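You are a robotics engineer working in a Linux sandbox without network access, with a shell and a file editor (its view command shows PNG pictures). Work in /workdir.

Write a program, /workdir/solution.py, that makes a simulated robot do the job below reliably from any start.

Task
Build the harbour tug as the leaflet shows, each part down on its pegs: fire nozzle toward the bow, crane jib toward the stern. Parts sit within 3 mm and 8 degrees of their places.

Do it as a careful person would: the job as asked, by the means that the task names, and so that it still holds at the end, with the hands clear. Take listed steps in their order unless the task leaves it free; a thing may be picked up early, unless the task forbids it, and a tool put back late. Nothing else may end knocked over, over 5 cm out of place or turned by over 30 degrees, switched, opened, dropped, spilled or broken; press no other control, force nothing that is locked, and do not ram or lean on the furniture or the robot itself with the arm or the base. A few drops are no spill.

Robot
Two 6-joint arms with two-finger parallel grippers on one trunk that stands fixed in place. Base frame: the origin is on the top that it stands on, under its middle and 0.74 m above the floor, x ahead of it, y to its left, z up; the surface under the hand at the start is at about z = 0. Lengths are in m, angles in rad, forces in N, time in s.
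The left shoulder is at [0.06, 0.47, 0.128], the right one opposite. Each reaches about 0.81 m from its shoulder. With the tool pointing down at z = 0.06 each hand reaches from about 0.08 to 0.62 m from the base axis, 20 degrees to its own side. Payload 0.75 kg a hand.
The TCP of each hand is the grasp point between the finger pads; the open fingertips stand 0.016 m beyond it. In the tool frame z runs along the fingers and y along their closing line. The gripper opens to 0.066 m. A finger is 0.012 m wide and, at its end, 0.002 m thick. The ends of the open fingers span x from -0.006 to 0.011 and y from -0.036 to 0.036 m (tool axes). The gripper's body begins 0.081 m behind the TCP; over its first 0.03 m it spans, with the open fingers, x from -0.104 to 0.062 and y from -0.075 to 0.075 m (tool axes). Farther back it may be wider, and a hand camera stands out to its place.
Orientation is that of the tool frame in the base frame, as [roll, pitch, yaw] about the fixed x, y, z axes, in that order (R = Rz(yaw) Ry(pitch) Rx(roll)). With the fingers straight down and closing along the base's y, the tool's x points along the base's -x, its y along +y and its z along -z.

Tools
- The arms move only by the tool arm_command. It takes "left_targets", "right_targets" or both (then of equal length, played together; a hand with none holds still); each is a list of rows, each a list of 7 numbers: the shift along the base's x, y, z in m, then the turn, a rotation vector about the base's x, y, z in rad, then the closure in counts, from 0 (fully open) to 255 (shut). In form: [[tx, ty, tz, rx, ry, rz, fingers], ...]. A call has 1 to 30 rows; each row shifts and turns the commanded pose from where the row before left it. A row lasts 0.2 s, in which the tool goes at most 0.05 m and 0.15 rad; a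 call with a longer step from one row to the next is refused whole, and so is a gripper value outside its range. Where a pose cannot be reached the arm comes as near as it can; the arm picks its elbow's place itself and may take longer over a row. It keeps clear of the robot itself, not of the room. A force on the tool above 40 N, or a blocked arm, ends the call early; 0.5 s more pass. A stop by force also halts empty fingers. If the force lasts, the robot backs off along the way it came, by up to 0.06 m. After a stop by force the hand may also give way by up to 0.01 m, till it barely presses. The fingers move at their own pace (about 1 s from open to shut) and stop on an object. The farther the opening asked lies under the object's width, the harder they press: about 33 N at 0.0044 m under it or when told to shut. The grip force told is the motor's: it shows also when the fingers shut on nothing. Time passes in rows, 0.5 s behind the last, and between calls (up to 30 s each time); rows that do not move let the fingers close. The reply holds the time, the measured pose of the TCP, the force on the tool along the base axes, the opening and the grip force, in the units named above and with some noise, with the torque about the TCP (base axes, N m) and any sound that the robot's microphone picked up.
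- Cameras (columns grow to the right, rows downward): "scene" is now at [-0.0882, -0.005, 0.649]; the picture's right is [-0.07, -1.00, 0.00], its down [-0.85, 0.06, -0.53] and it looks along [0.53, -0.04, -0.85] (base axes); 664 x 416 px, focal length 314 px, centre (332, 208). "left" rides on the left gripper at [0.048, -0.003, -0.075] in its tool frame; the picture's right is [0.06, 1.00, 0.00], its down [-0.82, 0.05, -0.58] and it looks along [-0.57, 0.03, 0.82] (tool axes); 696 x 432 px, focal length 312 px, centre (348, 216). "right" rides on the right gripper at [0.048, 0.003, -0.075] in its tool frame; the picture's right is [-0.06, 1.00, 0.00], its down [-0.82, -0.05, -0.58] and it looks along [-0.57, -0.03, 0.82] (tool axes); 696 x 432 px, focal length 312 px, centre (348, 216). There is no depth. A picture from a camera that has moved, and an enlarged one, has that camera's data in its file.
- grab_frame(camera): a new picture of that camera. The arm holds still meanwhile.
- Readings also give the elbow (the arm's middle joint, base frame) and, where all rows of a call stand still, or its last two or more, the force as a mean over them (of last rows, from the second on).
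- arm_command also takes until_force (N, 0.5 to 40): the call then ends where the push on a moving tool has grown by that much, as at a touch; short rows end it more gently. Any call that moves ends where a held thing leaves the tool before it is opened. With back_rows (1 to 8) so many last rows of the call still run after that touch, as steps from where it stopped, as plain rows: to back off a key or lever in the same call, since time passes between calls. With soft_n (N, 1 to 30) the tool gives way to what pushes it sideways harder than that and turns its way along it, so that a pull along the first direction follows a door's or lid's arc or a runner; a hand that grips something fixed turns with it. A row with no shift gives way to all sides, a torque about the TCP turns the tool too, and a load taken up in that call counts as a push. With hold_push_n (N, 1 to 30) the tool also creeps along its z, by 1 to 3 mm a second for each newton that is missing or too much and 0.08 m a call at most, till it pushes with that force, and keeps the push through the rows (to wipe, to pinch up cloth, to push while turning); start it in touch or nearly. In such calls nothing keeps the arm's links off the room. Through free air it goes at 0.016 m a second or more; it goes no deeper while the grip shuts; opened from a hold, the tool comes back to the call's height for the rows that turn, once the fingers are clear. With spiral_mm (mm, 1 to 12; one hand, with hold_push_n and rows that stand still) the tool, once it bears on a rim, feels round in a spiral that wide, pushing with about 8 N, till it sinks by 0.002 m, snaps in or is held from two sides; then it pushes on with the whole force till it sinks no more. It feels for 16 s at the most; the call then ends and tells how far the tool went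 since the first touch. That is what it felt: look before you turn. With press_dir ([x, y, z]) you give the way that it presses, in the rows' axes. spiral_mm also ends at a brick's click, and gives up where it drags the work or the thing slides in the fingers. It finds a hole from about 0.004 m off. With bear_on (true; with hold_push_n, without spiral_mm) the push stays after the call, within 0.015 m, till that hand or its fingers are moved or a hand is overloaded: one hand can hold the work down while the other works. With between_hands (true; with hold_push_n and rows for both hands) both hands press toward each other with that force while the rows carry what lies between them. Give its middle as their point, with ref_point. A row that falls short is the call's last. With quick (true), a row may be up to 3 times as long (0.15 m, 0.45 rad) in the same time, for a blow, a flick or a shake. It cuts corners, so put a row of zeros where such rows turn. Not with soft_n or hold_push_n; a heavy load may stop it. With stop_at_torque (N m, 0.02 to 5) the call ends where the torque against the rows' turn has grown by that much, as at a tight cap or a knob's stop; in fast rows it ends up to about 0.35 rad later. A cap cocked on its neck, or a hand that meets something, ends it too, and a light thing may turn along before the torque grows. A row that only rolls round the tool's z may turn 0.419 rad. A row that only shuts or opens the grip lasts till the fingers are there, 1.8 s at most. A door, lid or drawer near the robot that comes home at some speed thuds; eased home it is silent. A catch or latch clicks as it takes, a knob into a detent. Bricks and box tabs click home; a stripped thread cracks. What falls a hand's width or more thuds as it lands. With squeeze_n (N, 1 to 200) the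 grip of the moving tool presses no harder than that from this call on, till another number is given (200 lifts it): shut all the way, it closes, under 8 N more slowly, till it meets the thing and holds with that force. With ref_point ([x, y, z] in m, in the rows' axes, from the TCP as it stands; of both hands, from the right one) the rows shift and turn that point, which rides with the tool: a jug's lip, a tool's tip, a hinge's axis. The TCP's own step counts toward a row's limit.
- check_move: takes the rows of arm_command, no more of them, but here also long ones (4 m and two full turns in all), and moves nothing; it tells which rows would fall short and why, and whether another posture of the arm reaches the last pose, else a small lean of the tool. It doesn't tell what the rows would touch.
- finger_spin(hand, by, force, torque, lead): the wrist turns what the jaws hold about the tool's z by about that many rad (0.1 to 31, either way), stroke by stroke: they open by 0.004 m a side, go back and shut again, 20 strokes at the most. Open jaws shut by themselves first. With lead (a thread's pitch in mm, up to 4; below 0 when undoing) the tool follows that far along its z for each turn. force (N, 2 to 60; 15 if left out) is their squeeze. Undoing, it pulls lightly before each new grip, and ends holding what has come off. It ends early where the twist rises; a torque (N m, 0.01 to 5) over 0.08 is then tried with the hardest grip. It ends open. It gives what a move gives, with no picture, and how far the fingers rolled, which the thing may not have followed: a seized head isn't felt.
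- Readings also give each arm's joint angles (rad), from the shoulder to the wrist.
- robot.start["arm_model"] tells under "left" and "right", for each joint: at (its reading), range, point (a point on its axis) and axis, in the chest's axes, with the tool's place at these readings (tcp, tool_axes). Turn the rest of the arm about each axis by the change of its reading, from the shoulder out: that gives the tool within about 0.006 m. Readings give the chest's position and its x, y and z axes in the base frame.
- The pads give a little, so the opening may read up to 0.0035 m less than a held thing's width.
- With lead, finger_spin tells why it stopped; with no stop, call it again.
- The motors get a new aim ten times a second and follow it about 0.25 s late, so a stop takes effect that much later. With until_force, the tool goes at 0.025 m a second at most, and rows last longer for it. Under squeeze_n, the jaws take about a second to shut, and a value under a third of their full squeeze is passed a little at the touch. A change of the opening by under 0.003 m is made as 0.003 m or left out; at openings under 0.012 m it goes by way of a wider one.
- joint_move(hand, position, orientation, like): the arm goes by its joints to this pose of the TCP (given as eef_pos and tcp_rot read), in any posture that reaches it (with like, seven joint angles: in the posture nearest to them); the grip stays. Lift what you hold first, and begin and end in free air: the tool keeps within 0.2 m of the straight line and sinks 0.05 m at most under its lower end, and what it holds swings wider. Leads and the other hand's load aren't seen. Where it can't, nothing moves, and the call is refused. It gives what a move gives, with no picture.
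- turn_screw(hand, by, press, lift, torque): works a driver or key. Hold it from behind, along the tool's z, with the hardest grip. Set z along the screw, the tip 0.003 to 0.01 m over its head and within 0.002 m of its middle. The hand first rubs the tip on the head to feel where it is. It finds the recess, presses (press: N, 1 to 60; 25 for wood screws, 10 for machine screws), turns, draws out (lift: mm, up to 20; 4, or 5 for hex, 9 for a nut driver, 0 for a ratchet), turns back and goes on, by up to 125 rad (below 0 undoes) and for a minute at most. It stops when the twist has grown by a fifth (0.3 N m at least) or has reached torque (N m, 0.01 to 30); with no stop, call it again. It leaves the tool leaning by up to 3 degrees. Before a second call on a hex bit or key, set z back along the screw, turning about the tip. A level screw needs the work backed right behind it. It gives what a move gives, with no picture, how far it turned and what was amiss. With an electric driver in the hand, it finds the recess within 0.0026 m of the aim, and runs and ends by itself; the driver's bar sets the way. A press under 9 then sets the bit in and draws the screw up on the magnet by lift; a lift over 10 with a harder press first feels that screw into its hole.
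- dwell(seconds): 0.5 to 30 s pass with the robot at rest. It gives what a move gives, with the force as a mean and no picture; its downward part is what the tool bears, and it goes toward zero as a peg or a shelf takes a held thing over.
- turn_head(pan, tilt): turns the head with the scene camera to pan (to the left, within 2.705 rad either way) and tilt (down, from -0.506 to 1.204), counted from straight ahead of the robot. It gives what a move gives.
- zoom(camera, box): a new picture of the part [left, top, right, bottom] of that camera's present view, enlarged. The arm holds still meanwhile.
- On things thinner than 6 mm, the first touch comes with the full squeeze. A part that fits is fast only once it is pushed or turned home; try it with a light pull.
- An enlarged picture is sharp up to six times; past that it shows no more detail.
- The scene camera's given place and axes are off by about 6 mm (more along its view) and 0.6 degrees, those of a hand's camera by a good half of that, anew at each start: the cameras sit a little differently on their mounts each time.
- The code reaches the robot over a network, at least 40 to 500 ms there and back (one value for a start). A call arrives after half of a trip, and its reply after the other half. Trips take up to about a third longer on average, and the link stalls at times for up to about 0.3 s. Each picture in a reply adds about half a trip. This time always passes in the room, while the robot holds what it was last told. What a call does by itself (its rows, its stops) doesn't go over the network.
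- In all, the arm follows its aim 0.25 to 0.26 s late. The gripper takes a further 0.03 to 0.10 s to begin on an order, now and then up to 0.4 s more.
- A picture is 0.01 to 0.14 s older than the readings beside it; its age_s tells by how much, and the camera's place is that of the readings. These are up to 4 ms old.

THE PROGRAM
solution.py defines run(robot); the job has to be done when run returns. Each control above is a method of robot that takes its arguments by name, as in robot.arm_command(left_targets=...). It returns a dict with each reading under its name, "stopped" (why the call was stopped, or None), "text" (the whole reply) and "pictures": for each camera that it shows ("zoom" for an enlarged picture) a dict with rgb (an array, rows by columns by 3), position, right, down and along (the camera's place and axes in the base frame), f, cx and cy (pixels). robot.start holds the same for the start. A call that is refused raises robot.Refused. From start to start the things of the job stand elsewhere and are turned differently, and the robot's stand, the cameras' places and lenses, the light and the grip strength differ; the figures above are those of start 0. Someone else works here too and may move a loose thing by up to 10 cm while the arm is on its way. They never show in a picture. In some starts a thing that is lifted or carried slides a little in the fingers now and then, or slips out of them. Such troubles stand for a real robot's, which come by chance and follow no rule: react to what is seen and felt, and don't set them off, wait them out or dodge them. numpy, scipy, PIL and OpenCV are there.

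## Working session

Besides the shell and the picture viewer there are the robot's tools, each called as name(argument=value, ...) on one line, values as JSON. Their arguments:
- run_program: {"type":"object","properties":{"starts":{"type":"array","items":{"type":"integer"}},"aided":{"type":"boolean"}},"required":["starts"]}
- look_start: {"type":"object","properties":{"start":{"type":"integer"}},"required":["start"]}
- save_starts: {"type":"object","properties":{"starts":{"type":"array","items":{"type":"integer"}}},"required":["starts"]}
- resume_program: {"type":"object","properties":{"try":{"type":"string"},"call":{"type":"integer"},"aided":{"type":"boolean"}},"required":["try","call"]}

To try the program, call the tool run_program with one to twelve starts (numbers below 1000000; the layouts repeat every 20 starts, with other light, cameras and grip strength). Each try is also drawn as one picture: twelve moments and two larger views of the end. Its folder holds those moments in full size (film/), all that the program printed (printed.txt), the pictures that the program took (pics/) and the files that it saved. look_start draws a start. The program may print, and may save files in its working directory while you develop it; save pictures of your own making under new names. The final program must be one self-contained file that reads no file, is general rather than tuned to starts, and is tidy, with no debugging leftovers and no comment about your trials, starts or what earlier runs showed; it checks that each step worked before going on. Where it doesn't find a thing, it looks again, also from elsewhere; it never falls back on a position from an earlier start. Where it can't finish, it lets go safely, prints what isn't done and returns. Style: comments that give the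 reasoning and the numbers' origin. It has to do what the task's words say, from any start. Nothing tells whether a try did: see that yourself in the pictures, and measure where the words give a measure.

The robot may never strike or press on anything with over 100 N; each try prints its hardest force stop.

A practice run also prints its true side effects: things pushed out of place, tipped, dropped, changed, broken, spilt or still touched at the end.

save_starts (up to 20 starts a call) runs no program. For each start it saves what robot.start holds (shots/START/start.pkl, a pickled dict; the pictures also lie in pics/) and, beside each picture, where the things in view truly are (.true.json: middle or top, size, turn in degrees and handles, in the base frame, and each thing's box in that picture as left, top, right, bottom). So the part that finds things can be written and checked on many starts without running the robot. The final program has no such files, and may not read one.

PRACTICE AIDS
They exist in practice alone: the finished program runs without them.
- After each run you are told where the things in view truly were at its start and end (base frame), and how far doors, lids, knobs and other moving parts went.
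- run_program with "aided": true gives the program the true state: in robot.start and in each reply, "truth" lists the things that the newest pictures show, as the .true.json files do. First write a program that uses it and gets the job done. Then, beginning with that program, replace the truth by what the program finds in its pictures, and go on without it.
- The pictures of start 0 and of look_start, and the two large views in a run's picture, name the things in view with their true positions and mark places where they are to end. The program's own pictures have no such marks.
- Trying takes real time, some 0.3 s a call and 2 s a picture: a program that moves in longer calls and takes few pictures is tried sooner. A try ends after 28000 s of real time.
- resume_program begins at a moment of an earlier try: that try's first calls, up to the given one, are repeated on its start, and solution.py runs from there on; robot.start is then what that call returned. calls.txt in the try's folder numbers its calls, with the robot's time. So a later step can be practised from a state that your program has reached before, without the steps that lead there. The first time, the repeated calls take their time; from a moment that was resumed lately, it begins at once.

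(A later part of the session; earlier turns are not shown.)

```bash
cd /workdir; cat src/37_survey.py src/45_gauge.py src/50_room.py
```

```text
# --------------------------------------------------------------------------
# Finding loose parts: spots that stand out, each tried with every shape.
# --------------------------------------------------------------------------

def tints(rgb):
    """Redness, yellowness and log brightness: shade changes only the last."""
    top = rgb.max(-1) + 10.0
    return np.stack([(rgb[..., 0] - rgb[..., 1]) / top, (rgb[..., 1] - rgb[..., 2]) / top, np.log(top)], -1)


PAINT_TINTS = tints(np.array(list(PAINTS.values()), float)) - (0, 0, math.log(165))


def likeness(seen, paint):
    """0 to 1; casts and shadows shift the hue by about 0.12, the brightness by 0.4."""
    return np.exp(-0.5 * np.sum(((seen - paint) / (0.12, 0.15, 0.4)) ** 2, -1))


def paint_match(shape, T, picture, light, covers):
    """How well the colours inside a shape's outline suit its paints."""
    eye = inverse(T)[:3, 3]
    points, face = shape.surface(eye, 120)
    seen = carry(T, points)
    pixels = picture.project(seen)
    keep = picture.inside(pixels) & ~shape.hides(eye, points) & ~hidden_by(covers, seen, 0.7)
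    colours = tints(picture.colours(pixels[None], 0.5)[0]) - (0, 0, light)
    # Upright faces are darker by 0.4.
    paints = PAINT_TINTS[shape.paints[face]] - np.outer(1 - np.abs(shape.normals[face, 2]), (0, 0, 0.4))
    return likeness(colours, paints)[keep].sum() / (keep.sum() + 3)


def standing(shape, camera, T, like):
    """The pose `like`, shifted level until its middle lies in line with that of T (camera frame)."""
    middle, ray = carry(like, shape.middle), camera[:3, :3] @ carry(T, shape.middle)
    return pose(camera[:3, 3] + ray * (middle[2] - camera[2, 3]) / ray[2] - middle) @ like


class Sighting:
    """The best fit of a part near some poses (true frame), up to a reach (mm) off them."""

    def __init__(self, name, picture, camera, poses, reach, covers, light):
        self.name, shape, view = name, SHAPES[name], inverse(camera)
        middle = carry(view @ poses[0], shape.middle)
        picture = picture.crop(picture.project(middle[None]), (shape.radius + reach + 4) * 1.3 * picture.f / middle[2])
        self.pose, self.quality, self.paint, self.length = poses[0], 0, 0, 0
        tried = slide(shape, picture, [view @ T for T in poses], reach, max(0.7, shape.radius / 55), covers)
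        for score, T, k in tried[:2]:
            if score < 0.33:
                break
            T = view @ standing(shape, camera, T, poses[k])
            fit = Fit(shape, [picture], T, spread((3, 3, 1), (0.3, 0.3, 5)), covers, rough=1.0)
            if fit.quality > self.quality:
                self.pose, self.quality, self.length = camera @ fit.T, fit.quality, fit.length
                self.paint = paint_match(shape, fit.T, picture, light, covers)

    @property
    def good(self):
        """The right shape has a quality of about 0.7, the best wrong one under 0.5."""
        return self.quality > 0.55 and self.paint > 0.33 and self.length > 5 * SHAPES[self.name].radius


class Survey:
    """Searches a picture for loose parts, leaving out what the known things cover."""

    def __init__(self, picture, camera, covers):
        self.picture, self.camera, self.covers = picture, camera, list(covers)
        half = cv2.resize(picture.rgb, None, fx=0.5, fy=0.5, interpolation=cv2.INTER_AREA)
        self.tints = tints(cv2.GaussianBlur(half.astype(np.float32), (0, 0), 0.8))
        ground = tints(cv2.medianBlur(half, 61).astype(np.float32))
        # At the mat's border, a pixel may be like the ground a little way off.
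        # Shadows only darken, so a darker pixel must differ twice as much.
        odd = np.ones(half.shape[:2], bool)
        for shift in ((0, 0), (10, 0), (-10, 0), (0, 10), (0, -10)):
            step = (self.tints - np.roll(ground, shift, (0, 1))) / np.float32((0.1, 0.1, 0.15))
            step[..., 2] = np.maximum(step[..., 2], -step[..., 2] / 2)
            odd &= np.einsum("ijk,ijk->ij", step, step) > 1
        # The tiles that weren't taken are black.
        self.open = (half.max(2) > 0).astype(np.uint8)
        for v, row in enumerate(self.open):
            depth, places = self.meet(np.c_[np.arange(len(row)), np.full(len(row), v)], 10)
            row &= (depth > 0) & (depth < 1300) & np.all((places > TABLE[0]) & (places < TABLE[1]), 1)
        for shape, T in self.covers:
            self.blot(self.open, shape, T)
        self.light = np.median(ground[..., 2][self.open > 0]) if self.open.any() else 0
        self.odd = cv2.morphologyEx(odd * self.open, cv2.MORPH_OPEN, np.ones((2, 2)))

    def meet(self, cells, height):
        """The depths at which these half-size pixels see a level, and the places there."""
        slopes = (2 * cells + 0.5 - self.picture.centre) / self.picture.f
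        rays = slopes @ self.camera[:3, :2].T + self.camera[:3, 2]
        depth = (height - self.camera[2, 3]) / np.minimum(rays[..., 2], -1e-3)
        return depth, self.camera[:2, 3] + depth[..., None] * rays[..., :2]

    def blot(self, mask, shape, T):
        """Clears a shape's image, and two pixels round it, from a half-size mask."""
        for _, rings in shape.pieces:
            seen = carry(T, rings.reshape(-1, 3))
            seen = seen[seen[:, 2] > 10]
            if len(seen) > 2:
                border = cv2.convexHull((self.picture.project(seen) / 2).round().astype(np.int32))
                cv2.fillConvexPoly(mask, border, 0)
                cv2.polylines(mask, [border], True, 0, 5)

    def spots(self, odd):
        """The cells of each spot that is big enough to be some of a part (50 square mm)."""
        count, labels = cv2.connectedComponents(cv2.morphologyEx(odd, cv2.MORPH_CLOSE, np.ones((7, 7))))
        cells = np.argwhere(odd)[:, ::-1]
        labels = labels[odd > 0]
        spots = []
        for spot in (cells[labels == k] for k in range(1, count)):
            # A large one may be several things that touch: it is cut into squares of 70 mm at most.
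            share = (spot - spot.min(0)) / (np.ptp(spot, axis=0) + 1)
            square = (share * np.ceil(np.ptp(spot, axis=0) * self.pitch(spot) / 70)).astype(int) @ (1, 100)
            spots += [spot[square == k] for k in np.unique(square)]
        return spots

    def pitch(self, cells):
        """The size in mm of a half-size pixel at a spot."""
        return 2 * self.meet(cells[0], 10)[0] / self.picture.f if len(cells) else 0

    def try_spot(self, cells, names):
        colours = self.tints[cells[:, 1], cells[:, 0]] - (0, 0, self.light - 0.2)
        area = (likeness(colours[:, None], PAINT_TINTS) > 0.4).sum(0) * self.pitch(cells) ** 2
        centre, radius = cv2.minEnclosingCircle(cells.astype(np.float32))
        radius *= self.pitch(cells)
        found = []
        for name in names:
            shape = SHAPES[name]
            place = self.meet(np.array(centre), shape.middle[2])[1]
            face = shape.surface(self.camera[:3, 3] - (*place, 0), 60)[1]
            # Of a large pale part, only some of the rim may stand out.
            need = np.bincount(shape.paints[face], minlength=len(PAINTS)) / 60 * min(shape.radius, 28) ** 2
            if np.minimum(need, area).sum() < 0.3 * need.sum():
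                continue
            sighting = self.sight(name, place, abs(radius - shape.radius) + 6)
            if sighting.quality > 0.45:
                # A long part also fits fairly well beside its place.
                again = self.sight(name, carry(sighting.pose, shape.middle)[:2], 0.7 * shape.radius)
                found.append(max(sighting, again, key=by_quality))
        return found

    def sight(self, name, place, reach):
        shape = SHAPES[name]
        poses = [upright(*place, 0, yaw) @ pose(-shape.middle * (1, 1, 0))
                 for yaw in np.arange(0, math.pi * (2 if name in ONE_WAY else 1), 2.5 / shape.radius)]
        return Sighting(name, self.picture, self.camera, poses, reach, self.covers, self.light)

    def parts(self, names):
        """Sightings of the named parts. What one leaves of its spot is tried again."""
        found, waiting = [], self.spots(self.odd)
        while waiting:
            cells = waiting.pop()
            cells = cells[self.odd[cells[:, 1], cells[:, 0]] > 0]
            if len(cells) * self.pitch(cells) ** 2 < 50:
                continue
            good = [sighting for sighting in self.try_spot(cells, names) if sighting.good]
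            if good:
                best = max(good, key=lambda sighting: (sighting.quality - 0.45) * sighting.paint * sighting.length)
                found.append(best)
                self.covers.append((SHAPES[best.name], inverse(self.camera) @ best.pose))
                self.blot(self.odd, *self.covers[-1])
                rest = np.zeros_like(self.odd)
                rest[cells[:, 1], cells[:, 0]] = self.odd[cells[:, 1], cells[:, 0]]
                if rest.sum() < len(cells):
                    waiting += self.spots(rest)
        return found

    def unexplained(self, points):
        """Which points (true frame) have something odd about them that wasn't made out."""
        share = cv2.blur(self.odd.astype(np.float32), (17, 17))
        pixels = self.picture.project(carry(inverse(self.camera), points)) / 2
        return cv2.remap(share, pixels[None].astype(np.float32), None, cv2.INTER_LINEAR)[0] > 0.12



class Head(Eye):
    """The scene camera."""

    name = "scene"
    TIMES, RANGE = 4, 1200

    def __init__(self, robot):
        self.robot = robot
        self.wide = Picture(robot.start["pictures"]["scene"])
        self.errors = np.zeros(6)

    @property
    def camera(self):
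        return self.wide.read @ twist(self.errors)

    def turn(self, pan):
        self.robot.turn_head(pan=pan, tilt=0.95)
        self.shoot()


class Gauge:
    """A Kalman filter that uses the hull as a gauge for both arms and the head.

    Each sight of the hull tells where it stands and how far the joints and
    cameras read off.
    """

    def __init__(self, left, right, head):
        self.state = np.zeros(34)
        left.errors, right.errors, head.errors, self.place = np.split(self.state, [12, 24, 30])
        self.place[2] = DECK_HEIGHT
        arm = [1.2 * DEG] * 3 + [2.5 * DEG] * 3 + [1.0] * 3 + [0.3 * DEG] * 3
        self.doubt = np.diag(np.array(arm + arm + [5, 5, 8] + [0.6 * DEG] * 3 + [0, 0, 0.1, 0]) ** 2)

    @property
    def hull(self):
        return upright(*self.place)

    def loosen(self, mm, degrees):
        """Allows for the hull having been pushed about this much."""
        for k, sigma in ((30, mm), (31, mm), (33, degrees * DEG)):
            self.doubt[k, k] += sigma ** 2

    def expect(self, eye, slack):
        """The hull's pose in a camera's frame, its covariance and its slopes to the state.

        The slack (mm) is what constant errors don't explain of the camera's place.
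        """
        guess = inverse(eye.camera) @ self.hull
        slopes = np.zeros((6, len(self.state)))
        for k in range(len(self.state)):
            self.state[k] += 1e-4
            slopes[:, k] = untwist(inverse(guess) @ inverse(eye.camera) @ self.hull) / 1e-4
            self.state[k] -= 1e-4
        shift = adjoint(inverse(guess))
        return guess, slopes @ self.doubt @ slopes.T + shift @ spread(slack, slack / 3) @ shift.T, slopes

    def learn(self, expected, fit):
        guess, doubt, slopes = expected
        gain = self.doubt @ slopes.T @ np.linalg.inv(doubt)
        self.state += gain @ untwist(inverse(guess) @ fit.T)
        self.doubt -= gain @ (doubt - fit.doubt) @ gain.T



# --------------------------------------------------------------------------
# The room: what stands where, and the ways of a hand through it.
# --------------------------------------------------------------------------

@dataclasses.dataclass(eq=False)
class Part:
    """A loose part. Its pose is in the true frame, or in the tool's while it is held."""

    name: str
    pose: np.ndarray


class Room:
    """What is known of the things on the table, in the true frame."""

    def __init__(self, gauge, arms):
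        self.gauge, self.arms = gauge, arms
        # Until they are seen, the leaflets and the wall count as close by.
        self.cards = [upright(435, y, 0) for y in (-630, -210, 210, 630)]
        self.wall = -585
        self.loose = []
        self.built = {}    # for each step that is done, its part's pose on the hull

    def tug(self):
        """The deck's pegs and rail with all that is built in, as one shape."""
        pieces = HULL_PEGS + [(paint, carry(seat, rings)) for step, seat in self.built.items()
                              for paint, rings in SHAPES[step.name].pieces]
        return Shape(pieces + [RAIL], solids=len(pieces))

    def seat(self, step):
        """Where on the hull a step's part belongs."""
        return self.built.get(STEP_OF.get(step.support), np.eye(4)) @ pose(step.place)

    def fixtures(self):
        """All but the loose parts, as (shape, pose, the mm by which it may be off)."""
        hull = self.gauge.hull
        return [(HULL_BODY, hull, 0), (HULL, hull, 0), (ROBOT_BODY, np.eye(4), 3),
                *[(CARD, T, 5) for T in self.cards],
                *[(SHAPES[step.name], hull @ seat, 0) for step, seat in self.built.items()]]

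    def things(self, but=None):
        return self.fixtures() + [(SHAPES[part.name], part.pose, 1.5) for part in self.loose if part is not but]

    def space_round(self, points, radii, but=None):
        """The least distance from these balls to any thing, or 40 if it is more."""
        least = min(40, np.min(points[:, 1] - radii) - self.wall - 8)
        low, high = (points - radii[:, None]).min(0), (points + radii[:, None]).max(0)
        for shape, T, margin in self.things(but):
            middle = carry(T, shape.middle)
            if np.linalg.norm(middle - middle.clip(low, high)) < shape.radius + margin + max(least, 0):
                local = carry(inverse(T), points)
                near = (np.abs(local - shape.middle) - (shape.high - shape.middle)).max(1) - radii < least + margin
                if near.any():
                    least = min(least, np.min(shape.distance(local[near]) - radii[near]) - margin)
        return least

    def clearance(self, arm, T, gap, load=None, but=None):
        """How far the arm and its load keep from everything, with the tool at a pose.

        A point of the hand needs more room the farther it lies from the
        fingertips, as the hand's lean is only known to a few degrees.
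        """
        cloud = hand_cloud(round(gap))
        points, radii = carry(T, cloud), 0.05 * (TIP_REACH - cloud[:, 2])
        # A part may be seen up to 5 mm too low, and is gripped where it is seen.
        over_table = np.min(points[:, 2] - radii) + 5
        if load:
            points = np.vstack([points, carry(T @ load.pose, SHAPES[load.name].cloud)])
            radii = np.append(radii, np.zeros(len(points) - len(radii)))
        bend, elbow, wrist = arm.bones(T)
        links = np.vstack([bend, np.linspace(elbow, wrist, 10)])
        return min(over_table, self.space_round(points, radii, but),
                   self.space_round(links, np.full(len(links), LINK_RADIUS), but))

    def route(self, arm, goal, gap):
        """Poses that lead up, across and down to the goal, no higher than need be."""
        space = functools.partial(self.clearance, arm, gap=gap, load=arm.load)
        ends = np.array([arm.tool, goal])
        at_ends = np.array([space(T) for T in ends])
        low, high = sorted(ends[:, 2, 3])
        heights = [low + lift for lift in (30, 70, 120, 180) if low + lift < high - 20]
        heights += [high + lift for lift in (0, 20, 40, 70, 110, 160, 220)]
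        # A moving hand strays by up to 10 mm. Where it starts or ends closer to
        # something, it must gain room as it moves sideways. Ways are graded by that.
        berths, slacks, gains = np.array([(20, 2, 0.5), (10, 4, 0.5), (10, 4, 0.1)]).T
        best, best_grade = None, len(berths)
        for height, pull in sorted(itertools.product(heights, (0, 60, 140)), key=sum):
            way = [arm.eased(raised(T, max(0, height - T[2, 3])), pull) for T in ends] + [goal]
            steps = arm.steps(way, 14)
            meets = (np.arange(len(berths)) < best_grade) & all(arm.in_range(q, 0) for q in steps[3:])
            for q in steps[::5] + steps:
                if meets.any():
                    T = arm.true_pose(q)
                    gone = np.linalg.norm((ends - T)[:, :2, 3], axis=1)
                    meets &= space(T) >= np.minimum(berths, np.min(at_ends + np.outer(gains, gone), 1) - slacks)
            if meets.any():
                best, best_grade = way, meets.argmax()
                #D note('   route', arm.name, 'grade', best_grade, 'height', height, 'pull', pull)
            if best_grade == 0:
                break
        return best

    def go(self, arm, goal, gap=None, then=()):
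        """Takes the arm to the goal, unless there is no way there and to the poses after it."""
        for other in self.arms:
            if other is not arm and not arm.parked_at(goal):
                self.park(other)
        way = self.route(arm, goal, max(arm.gap, gap or 0))
        if way is None or arm.refusals(way + list(then), gap or arm.gap):
            #D note('   no way', arm.name, way is not None, tw(goal))
            return False
        # Each leg is a call of its own, as the arm would cut the corners.
        for T in way:
            if T is goal or apart(arm.tool, T, 8, 4):
                arm.move(T, gap=gap)
        return True

    def park(self, arm):
        if not arm.parked_at(arm.tool) and not self.go(arm, arm.rest):
            raise Mishap(f"the {arm.name} arm has no way back to its rest")

    def park_both(self):
        for arm in self.arms:
            self.park(arm)
```

```bash
cd /workdir; cat src/40_arm.py src/55_plan.py
```

```text
# --------------------------------------------------------------------------
# The arms.
# --------------------------------------------------------------------------

DOWN = np.diag([-1.0, 1.0, -1.0, 1.0])
UPPER_ARM, FOREARM, HAND = 305.8, 300.0, 199.7    # from robot.start["arm_model"]
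LINK_RADIUS = 42
FULL_GAP = 65.9


class Mishap(Exception):
    """Something didn't go as planned; the step is tried again from what is seen."""


class Impasse(Mishap):
    """A mishap that another try is unlikely to mend."""


class Eye:
    """A camera: `name` is the robot's word for it, `camera` its true pose."""

    def shoot(self):
        self.wide = Picture(self.robot.grab_frame(camera=self.name)["pictures"][self.name])
        return self.wide

    def zoom(self, points, border=1.15):
        """A picture that is enlarged to these points (true frame)."""
        return self.enlarge(self.wide.box_round(carry(inverse(self.camera), points), border))

    def enlarge(self, box):
        return Picture(self.robot.zoom(camera=self.name, box=box)["pictures"]["zoom"])

    def mosaic(self, points, times):
        """One picture, so many times enlarged, of those tiles that show some of the points."""
        pixels = self.shoot().project(carry(inverse(self.camera), points))
        pixels = pixels[self.wide.inside(pixels)]
        tile = self.wide.size // times
        first = np.minimum(pixels.min(0), self.wide.size - tile * (np.ptp(pixels, axis=0) // tile + 1)).clip(min=0) // 1
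        corners = first + tile * np.unique((pixels - first) // tile, axis=0)
        return stitch(self.wide, [self.enlarge([*corner, *corner + tile]) for corner in corners.tolist()])

    def covers(self):
        """What is always in this camera's view, as (shape, pose in its frame)."""
        return []


class Arm(Eye):
    """One arm, moved by poses in the true frame, with its hand camera."""

    # The opening in mm at these closures.
    CLOSURES = (255, 200, 160, 120, 80, 40, 0)
    GAPS = (0, 14, 25, 35.1, 44.9, 56.2, FULL_GAP)

    # Pictures to search are enlarged so many times, and reach so far.
    TIMES, RANGE = 2, 480

    # How far a joint stops short for its friction, as measured in free air,
    # and the least move that is asked of it (rad).
    FRICTION = np.array([1.7, 12.3, 7.2, 1.5, 3.3, 2.0]) * 1e-3
    LEAST = np.array([1, 1, 1, 0.7, 0.7, 4]) * 1e-3

    def __init__(self, robot, side):
        self.robot, self.name = robot, side
        self.sign = 1 if side == "left" else -1
        self.shoulder = np.array([60.0, 470.0 * self.sign, 128.0])
        # At rest, the hand is out of the head's view and the other hand's way.
        self.rest = upright(280, 420 * self.sign, 330) @ DOWN
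        self.take(robot.start)
        self.wide = Picture(robot.start["pictures"][side])
        self.lens = inverse(self.forward(self.joints)) @ self.wide.read
        self.mount, self.knows_mount = self.lens, False
        self.errors = np.zeros(12)
        self.aim = self.forward(self.joints)
        self.closure = 0
        self.free, self.adrift = False, True
        self.load, self.load_quality = None, 0
        self.travel, self.bias = np.zeros(6), np.zeros(6)
        # How far a joint's command leads it at rest, friction apart; it is learned further.
        self.sag = np.array([0.5, -16.8, -11.5, 0, 3, 0]) * 1e-3

    def take(self, reply):
        """Takes this arm's readings from a reply."""
        turn = Rotation.from_euler("xyz", reply[self.name + "_tcp_rot"]).as_matrix()
        self.joints = self.solve(pose(1000 * np.array(reply[self.name + "_eef_pos"]), turn))
        self.posture = list(reply[self.name + "_joint angles"])
        self.gap = 1000 * reply[self.name + "_opening"]
        self.stopped = reply["stopped"] or ("out of reach" if "out of reach" in reply["text"] else None)
        self.text = reply["text"]

    def forward(self, q):
        """The tool's pose at waist, shoulder, elbow, forearm, wrist and roll angles."""
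        upper = rotation((0, 0, q[0])) @ rotation((0, q[1], 0))
        fore = upper @ rotation((0, q[2], 0))
        hand = fore @ rotation((0, 0, q[3])) @ rotation((0, q[4], 0)) @ rotation((0, 0, q[5]))
        return pose(self.shoulder + UPPER_ARM * upper[:, 2] + FOREARM * fore[:, 2] + HAND * hand[:, 2], hand)

    def solve(self, T):
        """The joint angles for a pose, elbow up; a bend of 0 means out of reach."""
        wrist = T[:3, 3] - HAND * T[:3, 2] - self.shoulder
        waist = math.atan2(wrist[1], wrist[0])
        bend = math.acos(np.clip((wrist @ wrist - UPPER_ARM ** 2 - FOREARM ** 2) / (2 * UPPER_ARM * FOREARM), -1, 1))
        lean = (math.atan2(math.hypot(*wrist[:2]), wrist[2])
                - math.atan2(FOREARM * math.sin(bend), UPPER_ARM + FOREARM * math.cos(bend)))
        R = (rotation((0, 0, waist)) @ rotation((0, lean + bend, 0))).T @ T[:3, :3]
        return np.array([waist, lean, bend, math.atan2(R[1, 2], R[0, 2]),
                         math.acos(np.clip(R[2, 2], -1, 1)), math.atan2(R[2, 1], -R[2, 0])])

    def true_pose(self, joints, errors=None):
        """Where the tool truly is: each joint reads off by a constant, and so does the tool."""
        errors = self.errors if errors is None else errors
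        return self.forward(joints + errors[:6]) @ twist(errors[6:])

    def joints_for(self, T):
        return self.solve(T @ inverse(twist(self.errors[6:]))) - self.errors[:6]

    @property
    def tool(self):
        return self.true_pose(self.joints)

    @property
    def camera(self):
        return self.tool @ self.mount

    @staticmethod
    def in_range(q, spare=0.07):
        """Whether the joints keep so many rad from their ends, and the arm from being straight or folded."""
        return (0.2 + 3 * spare < q[2] < 2.96 - 3 * spare and abs(q[0]) < 2.8 - spare and abs(q[3]) < 1.4 - spare
                and 0.23 + spare < q[4] < 2.19 - spare and abs(q[5]) < 3.04 - spare)

    def reaches(self, T):
        return self.in_range(self.joints_for(T))

    def strain(self, T):
        """The cost of working at a pose: a nearly straight or folded arm is less exact."""
        bend = self.joints_for(T)[2]
        return 4 * (bend - np.clip(bend, 1.1, 2.3)) ** 2 if self.reaches(T) else math.inf

    def eased(self, T, pull):
        """The pose drawn up to `pull` mm toward the middle of the arm's reach, and on till it is in reach.

        There the wrist is 340 mm out, which keeps the elbow ahead of the
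        shoulder, or less where that would be over 545 mm from the shoulder.
        """
        wrist = T[:3, 3] - HAND * T[:3, 2] - self.shoulder
        middle = math.sqrt(np.clip(545 ** 2 - wrist[2] ** 2, 200 ** 2, 340 ** 2))
        for most in range(pull, pull + 300, 10):
            drawn = pose(unit(wrist * (1, 1, 0)) * np.clip(middle - math.hypot(*wrist[:2]), -most, most)) @ T
            if self.reaches(drawn):
                break
        return drawn

    def parked_at(self, T):
        return np.linalg.norm(T[:3, 3] - self.rest[:3, 3]) < 40

    def path(self, start, goal, pace):
        """Joint angles along a way that swings round the shoulder, a pace (mm) apart."""
        a, b = (self.forward(q)[:3, 3] - self.shoulder for q in (start, goal))
        swing = wrap(math.atan2(b[1], b[0]) - math.atan2(a[1], a[0]))
        count = max(1, math.ceil(max(np.linalg.norm(b - a) / pace, abs(swing) * 400 / pace,
                                     np.abs(goal - start)[3:].max() / 0.13)))
        steps = []
        for share in np.arange(1, count) / count:
            T = self.forward(start + share * (goal - start))
            radius = (1 - share) * math.hypot(*a[:2]) + share * math.hypot(*b[:2])
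            angle = math.atan2(a[1], a[0]) + share * swing
            T[:3, 3] = self.shoulder + (radius * math.cos(angle), radius * math.sin(angle), a[2] + share * (b[2] - a[2]))
            steps.append(self.solve(T))
        return steps + [goal]

    def leads(self, q):
        """How far each command leads its joint when that goes down, and up.

        The shoulder's friction grows with the reach, as its load does.
        """
        leads = self.sag + np.outer((-1, 1), self.FRICTION)
        leads[:, 1] -= np.array([7.3e-5, 1.4e-5]) * (UPPER_ARM * math.sin(q[1]) + FOREARM * math.sin(q[1] + q[2]) - 420)
        return leads

    def learn_lag(self):
        """Takes up how far the last move in free air left the joints behind their command.

        The sag drifts with the posture. Of what it leaves, three quarters carry over to the next move.
        """
        lag, joints = self.solve(self.aim) - self.joints, np.arange(6)
        way = (self.travel > 0).astype(int)
        miss = np.clip(lag - self.leads(self.joints)[way, joints], -0.02, 0.02)
        self.sag += 0.3 * miss * (np.abs(self.travel) > 0.02)
        low, high = off = lag - self.leads(self.joints)
        self.bias = np.where(self.travel != 0, 0.75 * off[way, joints], np.clip(self.bias, high, low))
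        self.travel = np.zeros(6)

    def steps(self, poses, pace):
        steps = [self.joints]
        for T in poses:
            steps += self.path(steps[-1], self.joints_for(T), pace)
        return steps[1:]

    def move(self, *poses, pace=35, gap=None, touch=False):
        """Moves through the poses; with `touch`, the last may lie beyond a surface."""
        if gap is not None:
            self.closure = self.closure_for(gap)
        self.follow(self.steps(poses, pace), touch)

    def follow(self, steps, touch):
        """Leads the joints through these angles, each by its friction in the way that it goes.

        What the last move was off by holds for some 100 mm of way.
        """
        if self.free:
            self.learn_lag()
        q, lag, aims = self.joints, self.solve(self.aim) - self.joints, []
        for step in steps:
            change = np.where(np.abs(step - q) * len(steps) ** 0.5 > self.LEAST, step - q, 0)
            self.bias *= math.exp(-np.linalg.norm(change[:3]) * 400 / 100)
            self.travel = np.where(self.travel * change >= 0, self.travel + change, change)
            low, high = self.leads(step) + self.bias
            lag = np.where(change == 0, np.clip(lag, low, high), np.where(change > 0, high, low))
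            aims.append(self.forward(step + lag))
            q = step
        self.free = False
        if touch:
            self.travel = np.zeros(6)
        self.send(aims)
        self.free = not touch

    def send(self, aims, rest=2):
        """Sends the rows that lead through these commanded poses, then rests."""
        rows = []
        for T in aims:
            step = self.row(self.aim, T)
            parts = math.ceil(max(np.linalg.norm(step[:3]) / 0.049, np.linalg.norm(step[3:]) / 0.149, 1))
            rows += [(step / parts).tolist() + [self.closure]] * parts
            self.aim = T
        rows += [[0.0] * 6 + [self.closure]] * rest
        for first in range(0, len(rows), 30):
            self.take(self.robot.arm_command(**{self.name + "_targets": rows[first:first + 30]}))
            if self.stopped:
                # The robot has set its command to where the arm stands.
                self.aim, self.adrift, self.travel = self.forward(self.joints), True, np.zeros(6)
                #D note('   STOP', self.text)
                raise Mishap(f"the {self.name} arm was stopped: {self.stopped}")

    def anchor(self):
        """Sets the commanded pose outright, a little above the hand, where it isn't known."""
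        aim = self.eased(raised(self.forward(self.joints), 10), 0)
        self.take(self.robot.joint_move(
            hand=self.name, position=(aim[:3, 3] / 1000).tolist(),
            orientation=Rotation.from_matrix(aim[:3, :3]).as_euler("xyz").tolist(),
            like=self.posture))
        self.aim, self.adrift, self.free = aim, False, False

    def closure_for(self, gap):
        return round(np.interp(gap, self.GAPS, self.CLOSURES))

    def grip(self, gap):
        self.closure = self.closure_for(gap)
        self.send([], rest=3)

    def covers(self, loaded=True):
        view = inverse(self.mount)
        load = [(SHAPES[self.load.name], view @ self.load.pose)] if self.load and loaded else []
        return [(Shape(finger_pieces(self.gap, FINGER)), view)] + load

    def find_fingers(self):
        """Finds where the camera truly sits from the open fingers in its picture."""
        shape, guess = fingertips(self.gap), inverse(self.lens)
        pictures = [self.shoot(), self.zoom(carry(self.tool, shape.corners[shape.corners[:, 2] > 0]), 1.7)]
        # The camera is off by about 3 mm and 0.3 degrees.
        shift = adjoint(self.lens)
        start = slide(shape, self.wide, [guess], 11, 0.4)[0][1]
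        fit = Fit(shape, pictures, guess, shift @ spread(3, 0.3) @ shift.T, start=start, rough=2.0)
        if fit.quality > 0.55:
            self.mount = inverse(fit.T)
        return fit.quality > 0.55

    def refusals(self, poses, gap, alone=False):
        """Asks the robot about a way through these poses, as it keeps clear of itself.

        Gives the rows that would fall short, counted back from the last one.
        With `alone`, the other arm will have left by then.
        """
        steps = self.steps(poses, 35)
        aims = [self.aim] + [self.forward(q) for q in steps[::-math.ceil(len(steps) / 30)][::-1]]
        rows = [self.row(a, b).tolist() + [self.closure_for(gap)] for a, b in zip(aims, aims[1:])]
        answer = self.robot.check_move(**{self.name + "_targets": rows})["text"]
        short = re.search(r"fall short: row ([\d, ]+)", answer)
        if not short or alone and "other arm" in answer:
            return []
        return [len(rows) - int(row) for row in short[1].split(",")]

    def admits(self, T, gap):
        """Whether the robot lets the hand work at a pose. It objects up to 225 mm from its own body."""
        near = min(np.linalg.norm(T[:2, 3] - self.shoulder[:2]), np.linalg.norm(T[:2, 3])) < 230
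        return not near or 0 not in self.refusals([self.eased(raised(T, 130), 60), T], gap, alone=True)

    @staticmethod
    def row(a, b):
        return np.append((b[:3, 3] - a[:3, 3]) / 1000, rotation_vector(b[:3, :3] @ a[:3, :3].T))

    def bones(self, T):
        """The upper arm's bend, the elbow and the wrist at a pose.

        The upper arm runs 300 mm straight, 0.197 rad behind its line to the elbow.
        """
        waist, lean, bend = self.joints_for(T)[:3]
        outward = np.array([math.cos(waist), math.sin(waist), 0])
        back, upper, fore = (math.sin(a) * outward + math.cos(a) * UP for a in (lean - 0.197, lean, lean + bend))
        return self.shoulder + np.array([300 * back, UPPER_ARM * upper, UPPER_ARM * upper + FOREARM * fore])

    def body(self):
        """The links and the hand as they stand, each as (shape, pose)."""
        joints = [self.shoulder, *self.bones(self.tool)]
        links = [lathe("black", [(LINK_RADIUS, 0), (LINK_RADIUS, np.linalg.norm(b - a))], a, b - a, 8)
                 for a, b in zip(joints, joints[1:])]
        return [(Shape(links), np.eye(4)), (hand(round(self.gap)), self.tool)]

# --------------------------------------------------------------------------
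# Planning: which hand takes a part, and how. A cost of 1 is that of a hand
# which leans by 30 degrees.
# --------------------------------------------------------------------------

LOOK = pose((0, 0, -58))    # from a grip back to where the hand looks; it clears the mast
HOVER = 32                  # from this high the camera sees the peg past a small part
TO_TAKE, TO_LEAVE = 10, 7   # the fingers open by so much more than a part's width

Hold = collections.namedtuple("Hold", "tool width cost skew", defaults=[0])
Pick = collections.namedtuple("Pick", "cost arm part turn hold direct")


def by_cost(option):
    return option[0]


def turns(name):
    """The turns about its upright after which a part is the same."""
    count = 12 if name == "capstan" else 1 if name in ONE_WAY else 2
    return [upright(0, 0, 0, 2 * math.pi * k / count) for k in range(count)]


@functools.lru_cache(maxsize=None)
def holds(name):
    """The ways to hold a part, each with the tool's pose in the part's frame.

    The hand leans about the pads' middle, 4 mm behind the 10 mm wide tips.
    """
    height, *widths = GRIPS[name]
    found = []
    for quarter in range(4 if name in ONE_WAY else 2):
        width = widths[1 - quarter % 2]
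        for lean in np.array([0, 15, -15, 30, -30, 42, -42]) * DEG if width else ():
            pads = upright(0, 0, height + 4 * math.cos(lean) + 5 * abs(math.sin(lean)), quarter * math.pi / 2)
            tool = pads @ pose(turn=rotation((0, lean, 0))) @ DOWN @ inverse(PADS)
            found.append(Hold(tool, width, (lean / (30 * DEG)) ** 2 + width / 100))
    return found


@functools.lru_cache(maxsize=None)
def pinches(name):
    """Holds that are askew by up to 45 degrees, for a part that can't be reached squarely.

    The fingers turn the part as they shut, or else hold it by two corners.
    """
    found = []
    for hold, skew in itertools.product(holds(name), np.array([15, -15, 30, -30, 45, -45]) * DEG):
        tool = upright(0, 0, 1, skew) @ hold.tool
        x, y, z = carry(inverse(tool), SHAPES[name].cloud).T
        # A finger widens by 0.28 mm a side for each mm from its tip.
        width = 2 * np.abs(y[(z < TIP_REACH + 2) & (np.abs(x - TIP_X) < 8 + 0.28 * (TIP_REACH - z))]).max()
        if width + TO_LEAVE < FULL_GAP:
            found.append(Hold(tool, width, hold.cost + abs(skew) / (15 * DEG) + (width - hold.width) / 10, skew))
    return found


class Planner:
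    def __init__(self, room):
        self.room = room
        self.mishaps = collections.Counter()

    def cost(self, arm, poses, gap, but=None):
        """What it costs to work at the first pose, coming by way of the others."""
        if not all(arm.reaches(T) for T in poses):
            return math.inf
        space = min(self.room.clearance(arm, T, gap, but=but) for T in poses)
        if space <= 0 or not arm.admits(poses[0], gap):
            return math.inf
        return arm.strain(poses[0]) + max(0, 2.5 - space)

    def on_table(self, arm, T, hold, but=None):
        return self.cost(arm, [T, T @ pose((0, 0, -25)), T @ LOOK], hold.width + TO_TAKE, but)

    def seatings(self, arm, step, tool, width, but=None):
        """The turns with which a held part can be set on its pegs, as (cost, turn), best first.

        The fingertips may come down to the deck: they are tried 2 mm higher.
        """
        seat = self.room.gauge.hull @ self.room.seat(step)
        found = [(self.cost(arm, [raised(seat @ turn @ tool, h) for h in (2, 15, HOVER)], width + TO_LEAVE - 2, but), turn)
                 for turn in turns(step.name)]
        return sorted((item for item in found if item[0] < math.inf), key=by_cost)

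    def finishes(self, step, but=None):
        """The hands and holds with which a step can be done, as (cost, arm, hold), best first."""
        found = [(cost + hold.cost, arm, hold) for arm in self.room.arms for hold in holds(step.name)
                 for cost, _ in self.seatings(arm, step, hold.tool, hold.width, but)[:1]]
        if not found:
            raise Impasse(f"no hand can reach the place of the {step.name}")
        return sorted(found, key=by_cost)

    def picks(self, parts, ways, direct):
        """The picks of these parts in the ways given as (cost, arm, hold)."""
        found = [Pick(cost + self.on_table(arm, part.pose @ turn @ hold.tool, hold, part)
                      + self.mishaps[part.name, arm.name, hold.width, hold.cost], arm, part, turn, hold, direct)
                 for part in parts for cost, arm, hold in ways for turn in turns(part.name)]
        return [pick for pick in found if pick.cost < math.inf]

    def choices(self, parts, finishes):
        """The picks for a step, best first. One that isn't direct needs a stopover, which costs about 4."""
        name, relay = parts[0].name, 4 + finishes[0][0]
        direct = self.picks(parts, finishes, True)
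        yield from sorted((pick for pick in direct if pick.cost <= relay), key=by_cost)
        direct = [pick for pick in direct if pick.cost > relay]
        for kind in (holds, pinches):
            ways = [(relay + hold.cost, arm, hold) for arm in self.room.arms for hold in kind(name)]
            yield from sorted(direct + self.picks(parts, ways, False), key=by_cost)
            direct = []

    def blame(self, pick):
        """Makes a hold that went wrong dearer, so that the next try is another."""
        self.mishaps[pick.part.name, pick.arm.name, pick.hold.width, pick.hold.cost] += 1

    def stopovers(self, arm, finishes):
        """Tool poses that set the held part on the table for one of the finishes, best first.

        A part that has swung far in the fingers is stood as upright as it can
        be: beyond these leans, the hand's camera or its box meet the table.
        """
        shape, tool = SHAPES[arm.load.name], inverse(arm.load.pose)
        lean = math.atan2(tool[2, 0], -tool[2, 2])
        stance = pose(turn=rotation(tool[:3, 1] * (np.clip(lean, -48 * DEG, 38 * DEG) - lean)))
        stance = raised(stance, -carry(stance, shape.corners)[:, 2].min())
        hold, options = Hold(stance @ tool, arm.gap + 1, 0), []
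        for spot in grid(range(90, 500, 30), range(-300, 301, 30), 0):
            if self.room.space_round(spot[None] + (0, 0, 8), np.zeros(1)) > 28:
                for place in (upright(*spot, yaw) for yaw in np.arange(12) * math.pi / 6):
                    strain = arm.strain(place @ hold.tool)
                    if strain < math.inf:
                        cost, other, after = min(((more + other.strain(place @ after.tool), other, after)
                                                  for more, other, after in finishes[:8]), key=by_cost)
                        options.append((strain + cost, place, other, after))
        # Tight places are kept for last, and so are those that need another stopover.
        kept = []
        for _, place, other, after in sorted(options, key=by_cost):
            if len(kept) < 60 and self.room.space_round(carry(place, shape.cloud), np.zeros(len(shape.cloud))) > 20:
                T, later = place @ hold.tool, place @ after.tool
                cost = self.on_table(arm, T, hold)
                if cost < math.inf:
                    cost += min(10, self.on_table(other, later, after))
                    if cost < arm.strain(T) + min(9, other.strain(later)) + 0.1:
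                        yield T
                    else:
                        kept.append((cost, T))
        yield from (T for _, T in sorted(kept, key=by_cost))
```

```bash
cd /workdir; cat src/60_look.py
```

```text
# --------------------------------------------------------------------------
# Looking: for the hull, for loose parts, and at what a hand is doing.
# --------------------------------------------------------------------------

class Lookout:
    PANS = (0.3, -0.45)    # between them, the head sees the whole table
    SURE = 0.5             # the least quality of a fit that is believed

    def __init__(self, room, head):
        self.room, self.gauge, self.head = room, room.gauge, head
        self.lost_hull = False

    def covers(self, eye, things):
        """What a camera has before it, as (shape, pose in its frame)."""
        return eye.covers() + [(shape, inverse(eye.camera) @ T) for shape, T, *_ in things]

    def tug(self, eye, pictures, things=()):
        """Fits the tug to pictures, a wide one first, and lets the gauge learn. Gives its pose."""
        shape, covers = self.room.tug(), self.covers(eye, things)
        # An unusual posture may put the camera 3 mm off, and the hull may have been pushed.
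        for slack in (0.3, 1.5):
            expected = guess, doubt, _ = self.gauge.expect(eye, slack)
            start, reach = guess, 2.5 * math.sqrt(np.trace(doubt[:3, :3]))
            if reach > 3:
                swing = math.ceil(2.5 * math.sqrt(doubt[5, 5]) / DEG)
                poses = [guess @ upright(0, 0, 0, yaw * DEG) for yaw in range(-swing, swing + 1)]
                starts = [T for _, T, _ in slide(shape, pictures[0], poses, min(reach, 60), 1.0, covers)[:3]]
                # From one start, a fit may catch the rail but the wrong sides of the pegs.
                start = max((Fit(shape, pictures[:1], guess, doubt, covers, T, rough)
                             for T in [guess, *starts] for rough in (2, 6)), key=by_quality).T
            fit = Fit(shape, pictures, guess, doubt, covers, start)
            miss = untwist(inverse(guess) @ fit.T)
            #D note('   tug', eye.name, 'q', fit.quality, 'reach', reach, 'maha', miss @ np.linalg.solve(doubt, miss), tw(inverse(guess) @ fit.T))
            # A fit that is six standard deviations off has caught on something else.
            if fit.quality > 0.55 and miss @ np.linalg.solve(doubt, miss) < 6 ** 2:
                self.gauge.learn(expected, fit)
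                self.lost_hull = False
                return eye.camera @ fit.T
            self.gauge.loosen(8, 3)
        self.lost_hull = True
        raise Mishap(f"the {eye.name} camera doesn't find the tug")

    def find_hull(self):
        """Finds the hull anew with the head."""
        head, known = self.head, self.gauge.place.copy()
        self.room.park_both()
        for pan in (-0.1, *self.PANS):
            head.turn(pan)
            poses = [self.gauge.hull, *scan_for_hull(head.wide, head.camera)]
            # The hull's edges score 0.55 or more in its place, and under 0.45 elsewhere.
            scores = [slide(self.room.tug(), head.wide, [inverse(head.camera) @ T @ upright(0, 0, 0, yaw * DEG)
                                                         for yaw in range(-4, 5, 2)], 20, 1.0)[0][0] for T in poses]
            hull = poses[np.argmax(scores)]
            #D note('scan hull', np.sort(scores)[-4:], tw(hull))
            if max(scores) > 0.4:
                self.gauge.place[:] = *hull[:3, 3], yaw_of(hull)
                self.gauge.loosen(8, 3)
                with contextlib.suppress(Mishap):
                    self.tug(head, [head.wide, head.zoom(carry(hull, HULL.corners))])
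                    return
                self.gauge.place[:] = known
        raise Mishap("the hull is not to be seen")

    def calibrate(self, arm):
        """Looks at the hull from five postures that are as unlike as can be."""
        arm.grip(FULL_GAP)
        views = []
        for back, lean, roll, along in itertools.product((150, 80), (0, 25), (0, 1.4, -1.4, 2.6, -2.6), (0, -70, 70, -130, 130)):
            target = carry(self.gauge.hull, (along, 0, 0))
            heading = math.atan2(*(target - arm.shoulder)[1::-1])
            T = upright(*target, heading) @ twist((0, 0, 0, 0, -lean * DEG, 0)) @ upright(0, 0, back, roll) @ DOWN
            # As yet, the fingertips may be 25 mm from where they are read.
            if arm.strain(T) < 1 and self.room.clearance(arm, T, FULL_GAP) > 30:
                views.append(T)
        joints = np.array([arm.joints_for(T) for T in views]).reshape(-1, 6) * (2, 2, 2, 1, 1, 0.4)
        unlike, seen = np.full(len(views), math.inf), 0
        for _ in range(min(len(views), 9)):
            k = unlike.argmax()
            unlike = np.minimum(unlike, np.linalg.norm(joints - joints[k], axis=1))
            if seen < 5 and self.room.go(arm, views[k]):
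                arm.knows_mount = arm.knows_mount or arm.find_fingers()
                with contextlib.suppress(Mishap):
                    if arm.knows_mount:
                        self.tug(arm, [arm.shoot()])
                        seen += 1
        #D note('calibrated', arm.name, seen, len(views), arm.errors[:6] / DEG, arm.errors[6:9], arm.errors[9:] / DEG, tw(inverse(arm.lens) @ arm.mount))
        if seen < 3:
            raise Mishap(f"the {arm.name} hand gets too few views of the hull")

    def find_furniture(self):
        """Finds the leaflets and the wall; what isn't found keeps its cautious place."""
        self.room.park_both()
        cards = []
        for pan in self.PANS:
            self.head.turn(pan)
            cards += scan_for_cards(self.head.wide, self.head.camera)
        self.room.cards = self.room.cards if len(cards) < 2 else []
        for _, card in sorted(cards, key=lambda item: -item[0]):
            if all(abs(card[1, 3] - other[1, 3]) > 0.9 * CARD_WIDTH for other in self.room.cards):
                self.room.cards.append(card)
        y, score = scan_for_wall(self.head.wide, self.head.camera)
        if score > 0.6:
            self.room.wall = y
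        #D note('cards', [(round(s, 2), T[:2, 3].round()) for s, T in cards], 'wall', y, score)

    def missing(self):
        """The names of the parts that are yet to be built in and whose place isn't known."""
        wanted = collections.Counter(step.name for step in LEAFLET if step not in self.room.built)
        return list(wanted - collections.Counter(part.name for part in self.room.loose))

    def in_view(self, eye, camera, points):
        """Which points a camera at this pose would see well, with a part's room round them."""
        seen = carry(inverse(camera), points)
        things = self.room.fixtures() + [thing for arm in self.room.arms if arm is not eye for thing in arm.body()]
        shown = eye.wide.inside(eye.wide.project(seen), 25) & (np.linalg.norm(seen, axis=1) < eye.RANGE)
        covers = eye.covers() + [(shape, inverse(camera) @ T) for shape, T, *_ in things]
        shown[shown] = ~hidden_by(covers, seen[shown], 6)
        return shown

    def survey(self, eye, cells, unseen):
        """Searches the unseen cells that a camera has in view, and marks them as seen."""
        shown = self.in_view(eye, eye.camera, cells) & (unseen > 0)
        if not shown.any():
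            return
        points = (cells[shown, None] + grid((-40, 0, 40), (-40, 0, 40), 0)).reshape(-1, 3)
        things = self.room.fixtures() + [thing for arm in self.room.arms if arm is not eye for thing in arm.body()]
        picture = eye.mosaic(points, eye.TIMES)
        survey = Survey(picture, eye.camera, self.covers(eye, things))
        wanted = collections.Counter(step.name for step in LEAFLET if step not in self.room.built)
        found = [Part(sighting.name, sighting.pose) for sighting in survey.parts(wanted)]
        #D note('survey', eye.name, int(shown.sum()), [(p.name, p.pose[:2, 3].round()) for p in found])
        # A part that shows in a new place is most likely one that no longer shows in its old one.
        known = sorted(self.room.loose, key=lambda part: self.in_view(eye, eye.camera, part.pose[None, :3, 3])[0])
        self.room.loose = []
        for part in found + known:
            if wanted[part.name] and all(np.linalg.norm((part.pose - other.pose)[:3, 3]) > 12 for other in self.room.loose):
                wanted[part.name] -= 1
                self.room.loose.append(part)
        # Where something shows that wasn't made out, a closer look is worth more.
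        unseen[shown] *= np.where(survey.unexplained(cells[shown]), 3 if eye is self.head else 0.2, 0)

    def search(self, near=None):
        """Looks for the missing parts: with the head, then with the hands where it can't see."""
        room = self.room
        cells = grid(*(range(low + 20, high, 20) for low, high in zip(*TABLE)), 10)
        cells = cells[cells[:, 1] > room.wall]
        # Someone may have moved a part by 100 mm; a dropped one may roll on.
        for radius in (math.inf,) if near is None else (150, math.inf):
            unseen = 1.0 * (np.linalg.norm((cells - (0 if near is None else near))[:, :2], axis=1) < radius)
            for arm in room.arms:
                if radius < math.inf and not arm.parked_at(arm.tool):
                    self.survey(arm, cells, unseen)
            for pan in self.PANS:
                if self.missing():
                    room.park_both()
                    self.head.turn(pan)
                    self.survey(self.head, cells, unseen)
            views = self.vantages(cells) if self.missing() else []
            for _ in range(12):
                if not self.missing():
                    return
                arm, T, shown = view = max(views, key=lambda view: unseen @ view[2])
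                #D note('next view', arm.name, tw(T), float(unseen @ shown), self.missing())
                if unseen @ shown < 1:
                    break
                views = [other for other in views if other is not view]
                if room.go(arm, T, FULL_GAP):
                    self.survey(arm, cells, unseen)

    def vantages(self, cells):
        """Poses from which a hand may search, as (arm, pose, the cells that it would see)."""
        views = []
        for arm, heading, reach, roll in itertools.product(self.room.arms, range(-125, 126, 25), (200, 340, 480), (0, 1.4, -1.4, 2.8)):
            T = upright(*arm.shoulder[:2], 0, heading * DEG) @ upright(reach, 0, 210, roll) @ DOWN
            if arm.reaches(T) and self.room.clearance(arm, T, FULL_GAP) > 22:
                views.append((arm, T, self.in_view(arm, T @ arm.mount, cells)))
        return views

    def loose_part(self, arm, part):
        """Measures a part from close by, and its neighbours. Says whether it is there."""
        wide = arm.shoot()
        zoom = arm.zoom(carry(part.pose, SHAPES[part.name].corners[:, None] + grid((-12, 12), (-12, 12), 0)).reshape(-1, 3), 1)
        for thing in [other for other in self.room.loose if np.linalg.norm((other.pose - part.pose)[:3, 3]) < 130]:
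            guess = inverse(arm.camera) @ thing.pose
            fit = locate(SHAPES[thing.name], zoom if thing is part else wide,
                         [guess @ upright(0, 0, 0, yaw * DEG) for yaw in (0, -3, 3, -6, 6)],
                         spread((8, 8, 2.5), (0.8, 0.8, 10)), 12, self.covers(arm, self.room.things(thing)))
            #D note('   part' if thing is part else '    other', thing.name, 'q', fit.quality, tw(inverse(guess) @ fit.T), 'z', (arm.camera @ fit.T)[2, 3])
            if fit.quality > self.SURE:
                thing.pose = arm.camera @ fit.T
            elif thing is part:
                return False
        return True

    def load(self, arm, picture=None):
        """Measures how a part sits in the fingers.

        It is looked for where it was. If it fits worse there than it did, it
        may have slid or swung between the pads, or else be held askew.
        """
        shape, held = SHAPES[arm.load.name], arm.load.pose
        view, covers, into_part = inverse(arm.mount), arm.covers(loaded=False), adjoint(inverse(held) @ PADS)
        snug, swung, askew = (into_part @ doubt @ into_part.T for doubt in (
            spread((0.7, 0.4, 0.7), (0.8, 1.5, 1)), spread((8, 0.5, 8), (1.5, 10, 2)), spread(6, 10)))
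        picture = picture or arm.zoom(carry(arm.tool @ held, shape.corners), 1.5)
        fit = locate(shape, picture, [view @ held], snug, 1, covers)
        #D note('   load q', fit.quality, tw(inverse(PADS) @ arm.mount @ fit.T @ inverse(held) @ PADS))
        # The fingers may catch a tall part again, far above their first hold.
        shifts = [depth * unit(PADS[:3, 3] - arm.mount[:3, 3]) for depth in (-5, 0, 5, 10)]
        shifts += [-drop * held[:3, 2] for drop in np.arange(12, shape.high[2] - 5, 6)]
        for swings, yaws, doubt in ((range(-70, 71, 5), [0], swung), ((0, -12, 12), range(-60, 61, 6), askew)):
            if fit.quality > max(self.SURE, arm.load_quality - 0.08):
                break
            poses = [view @ PADS @ twist((0, 0, 0, 0, swing * DEG, 0)) @ inverse(PADS)
                     @ pose(shift) @ held @ upright(0, 0, 0, yaw * DEG)
                     for shift, swing, yaw in itertools.product(shifts, swings, yaws)]
            rough = locate(shape, arm.shoot(), poses, doubt, 20, covers).T
            close = Fit(shape, [arm.zoom(carry(arm.camera @ rough, shape.corners), 1.5)], rough, doubt, covers)
            #D note('   load q', close.quality, tw(inverse(PADS) @ arm.mount @ close.T @ inverse(held) @ PADS))
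            if close.quality > fit.quality + 0.04:
                fit = close
        if fit.quality < self.SURE:
            raise Mishap(f"the {arm.load.name} is not to be seen in the fingers")
        arm.load.pose, arm.load_quality = arm.mount @ fit.T, fit.quality

    def seat(self, arm, step, pictures, things=()):
        """Where a step's part belongs (true frame), from a wide and a close picture."""
        self.gauge.loosen(0.5, 0.2)
        hull = self.tug(arm, pictures, things)
        if step.support != "hull":
            # The support has 0.3 mm of play on its own pegs.
            support = hull @ self.room.built[STEP_OF[step.support]]
            fit = self.built_part(arm, pictures[1], step.support, support, spread(0.3, 0.5), things)
            #D note('   support q', fit.quality, fit.length, tw(inverse(support) @ arm.camera @ fit.T))
            if fit.quality > self.SURE:
                return arm.camera @ fit.T @ pose(step.place)
        return hull @ self.room.seat(step)

    def built_part(self, eye, picture, name, T, doubt, things=()):
        """The fit of a part of the tug that is expected at a pose (true frame)."""
        others = [thing for thing in self.room.fixtures()[2:] if np.linalg.norm((thing[1] - T)[:3, 3]) > 4]
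        return locate(SHAPES[name], picture, [inverse(eye.camera) @ T], doubt, 1.5, self.covers(eye, [*others, *things]))
```

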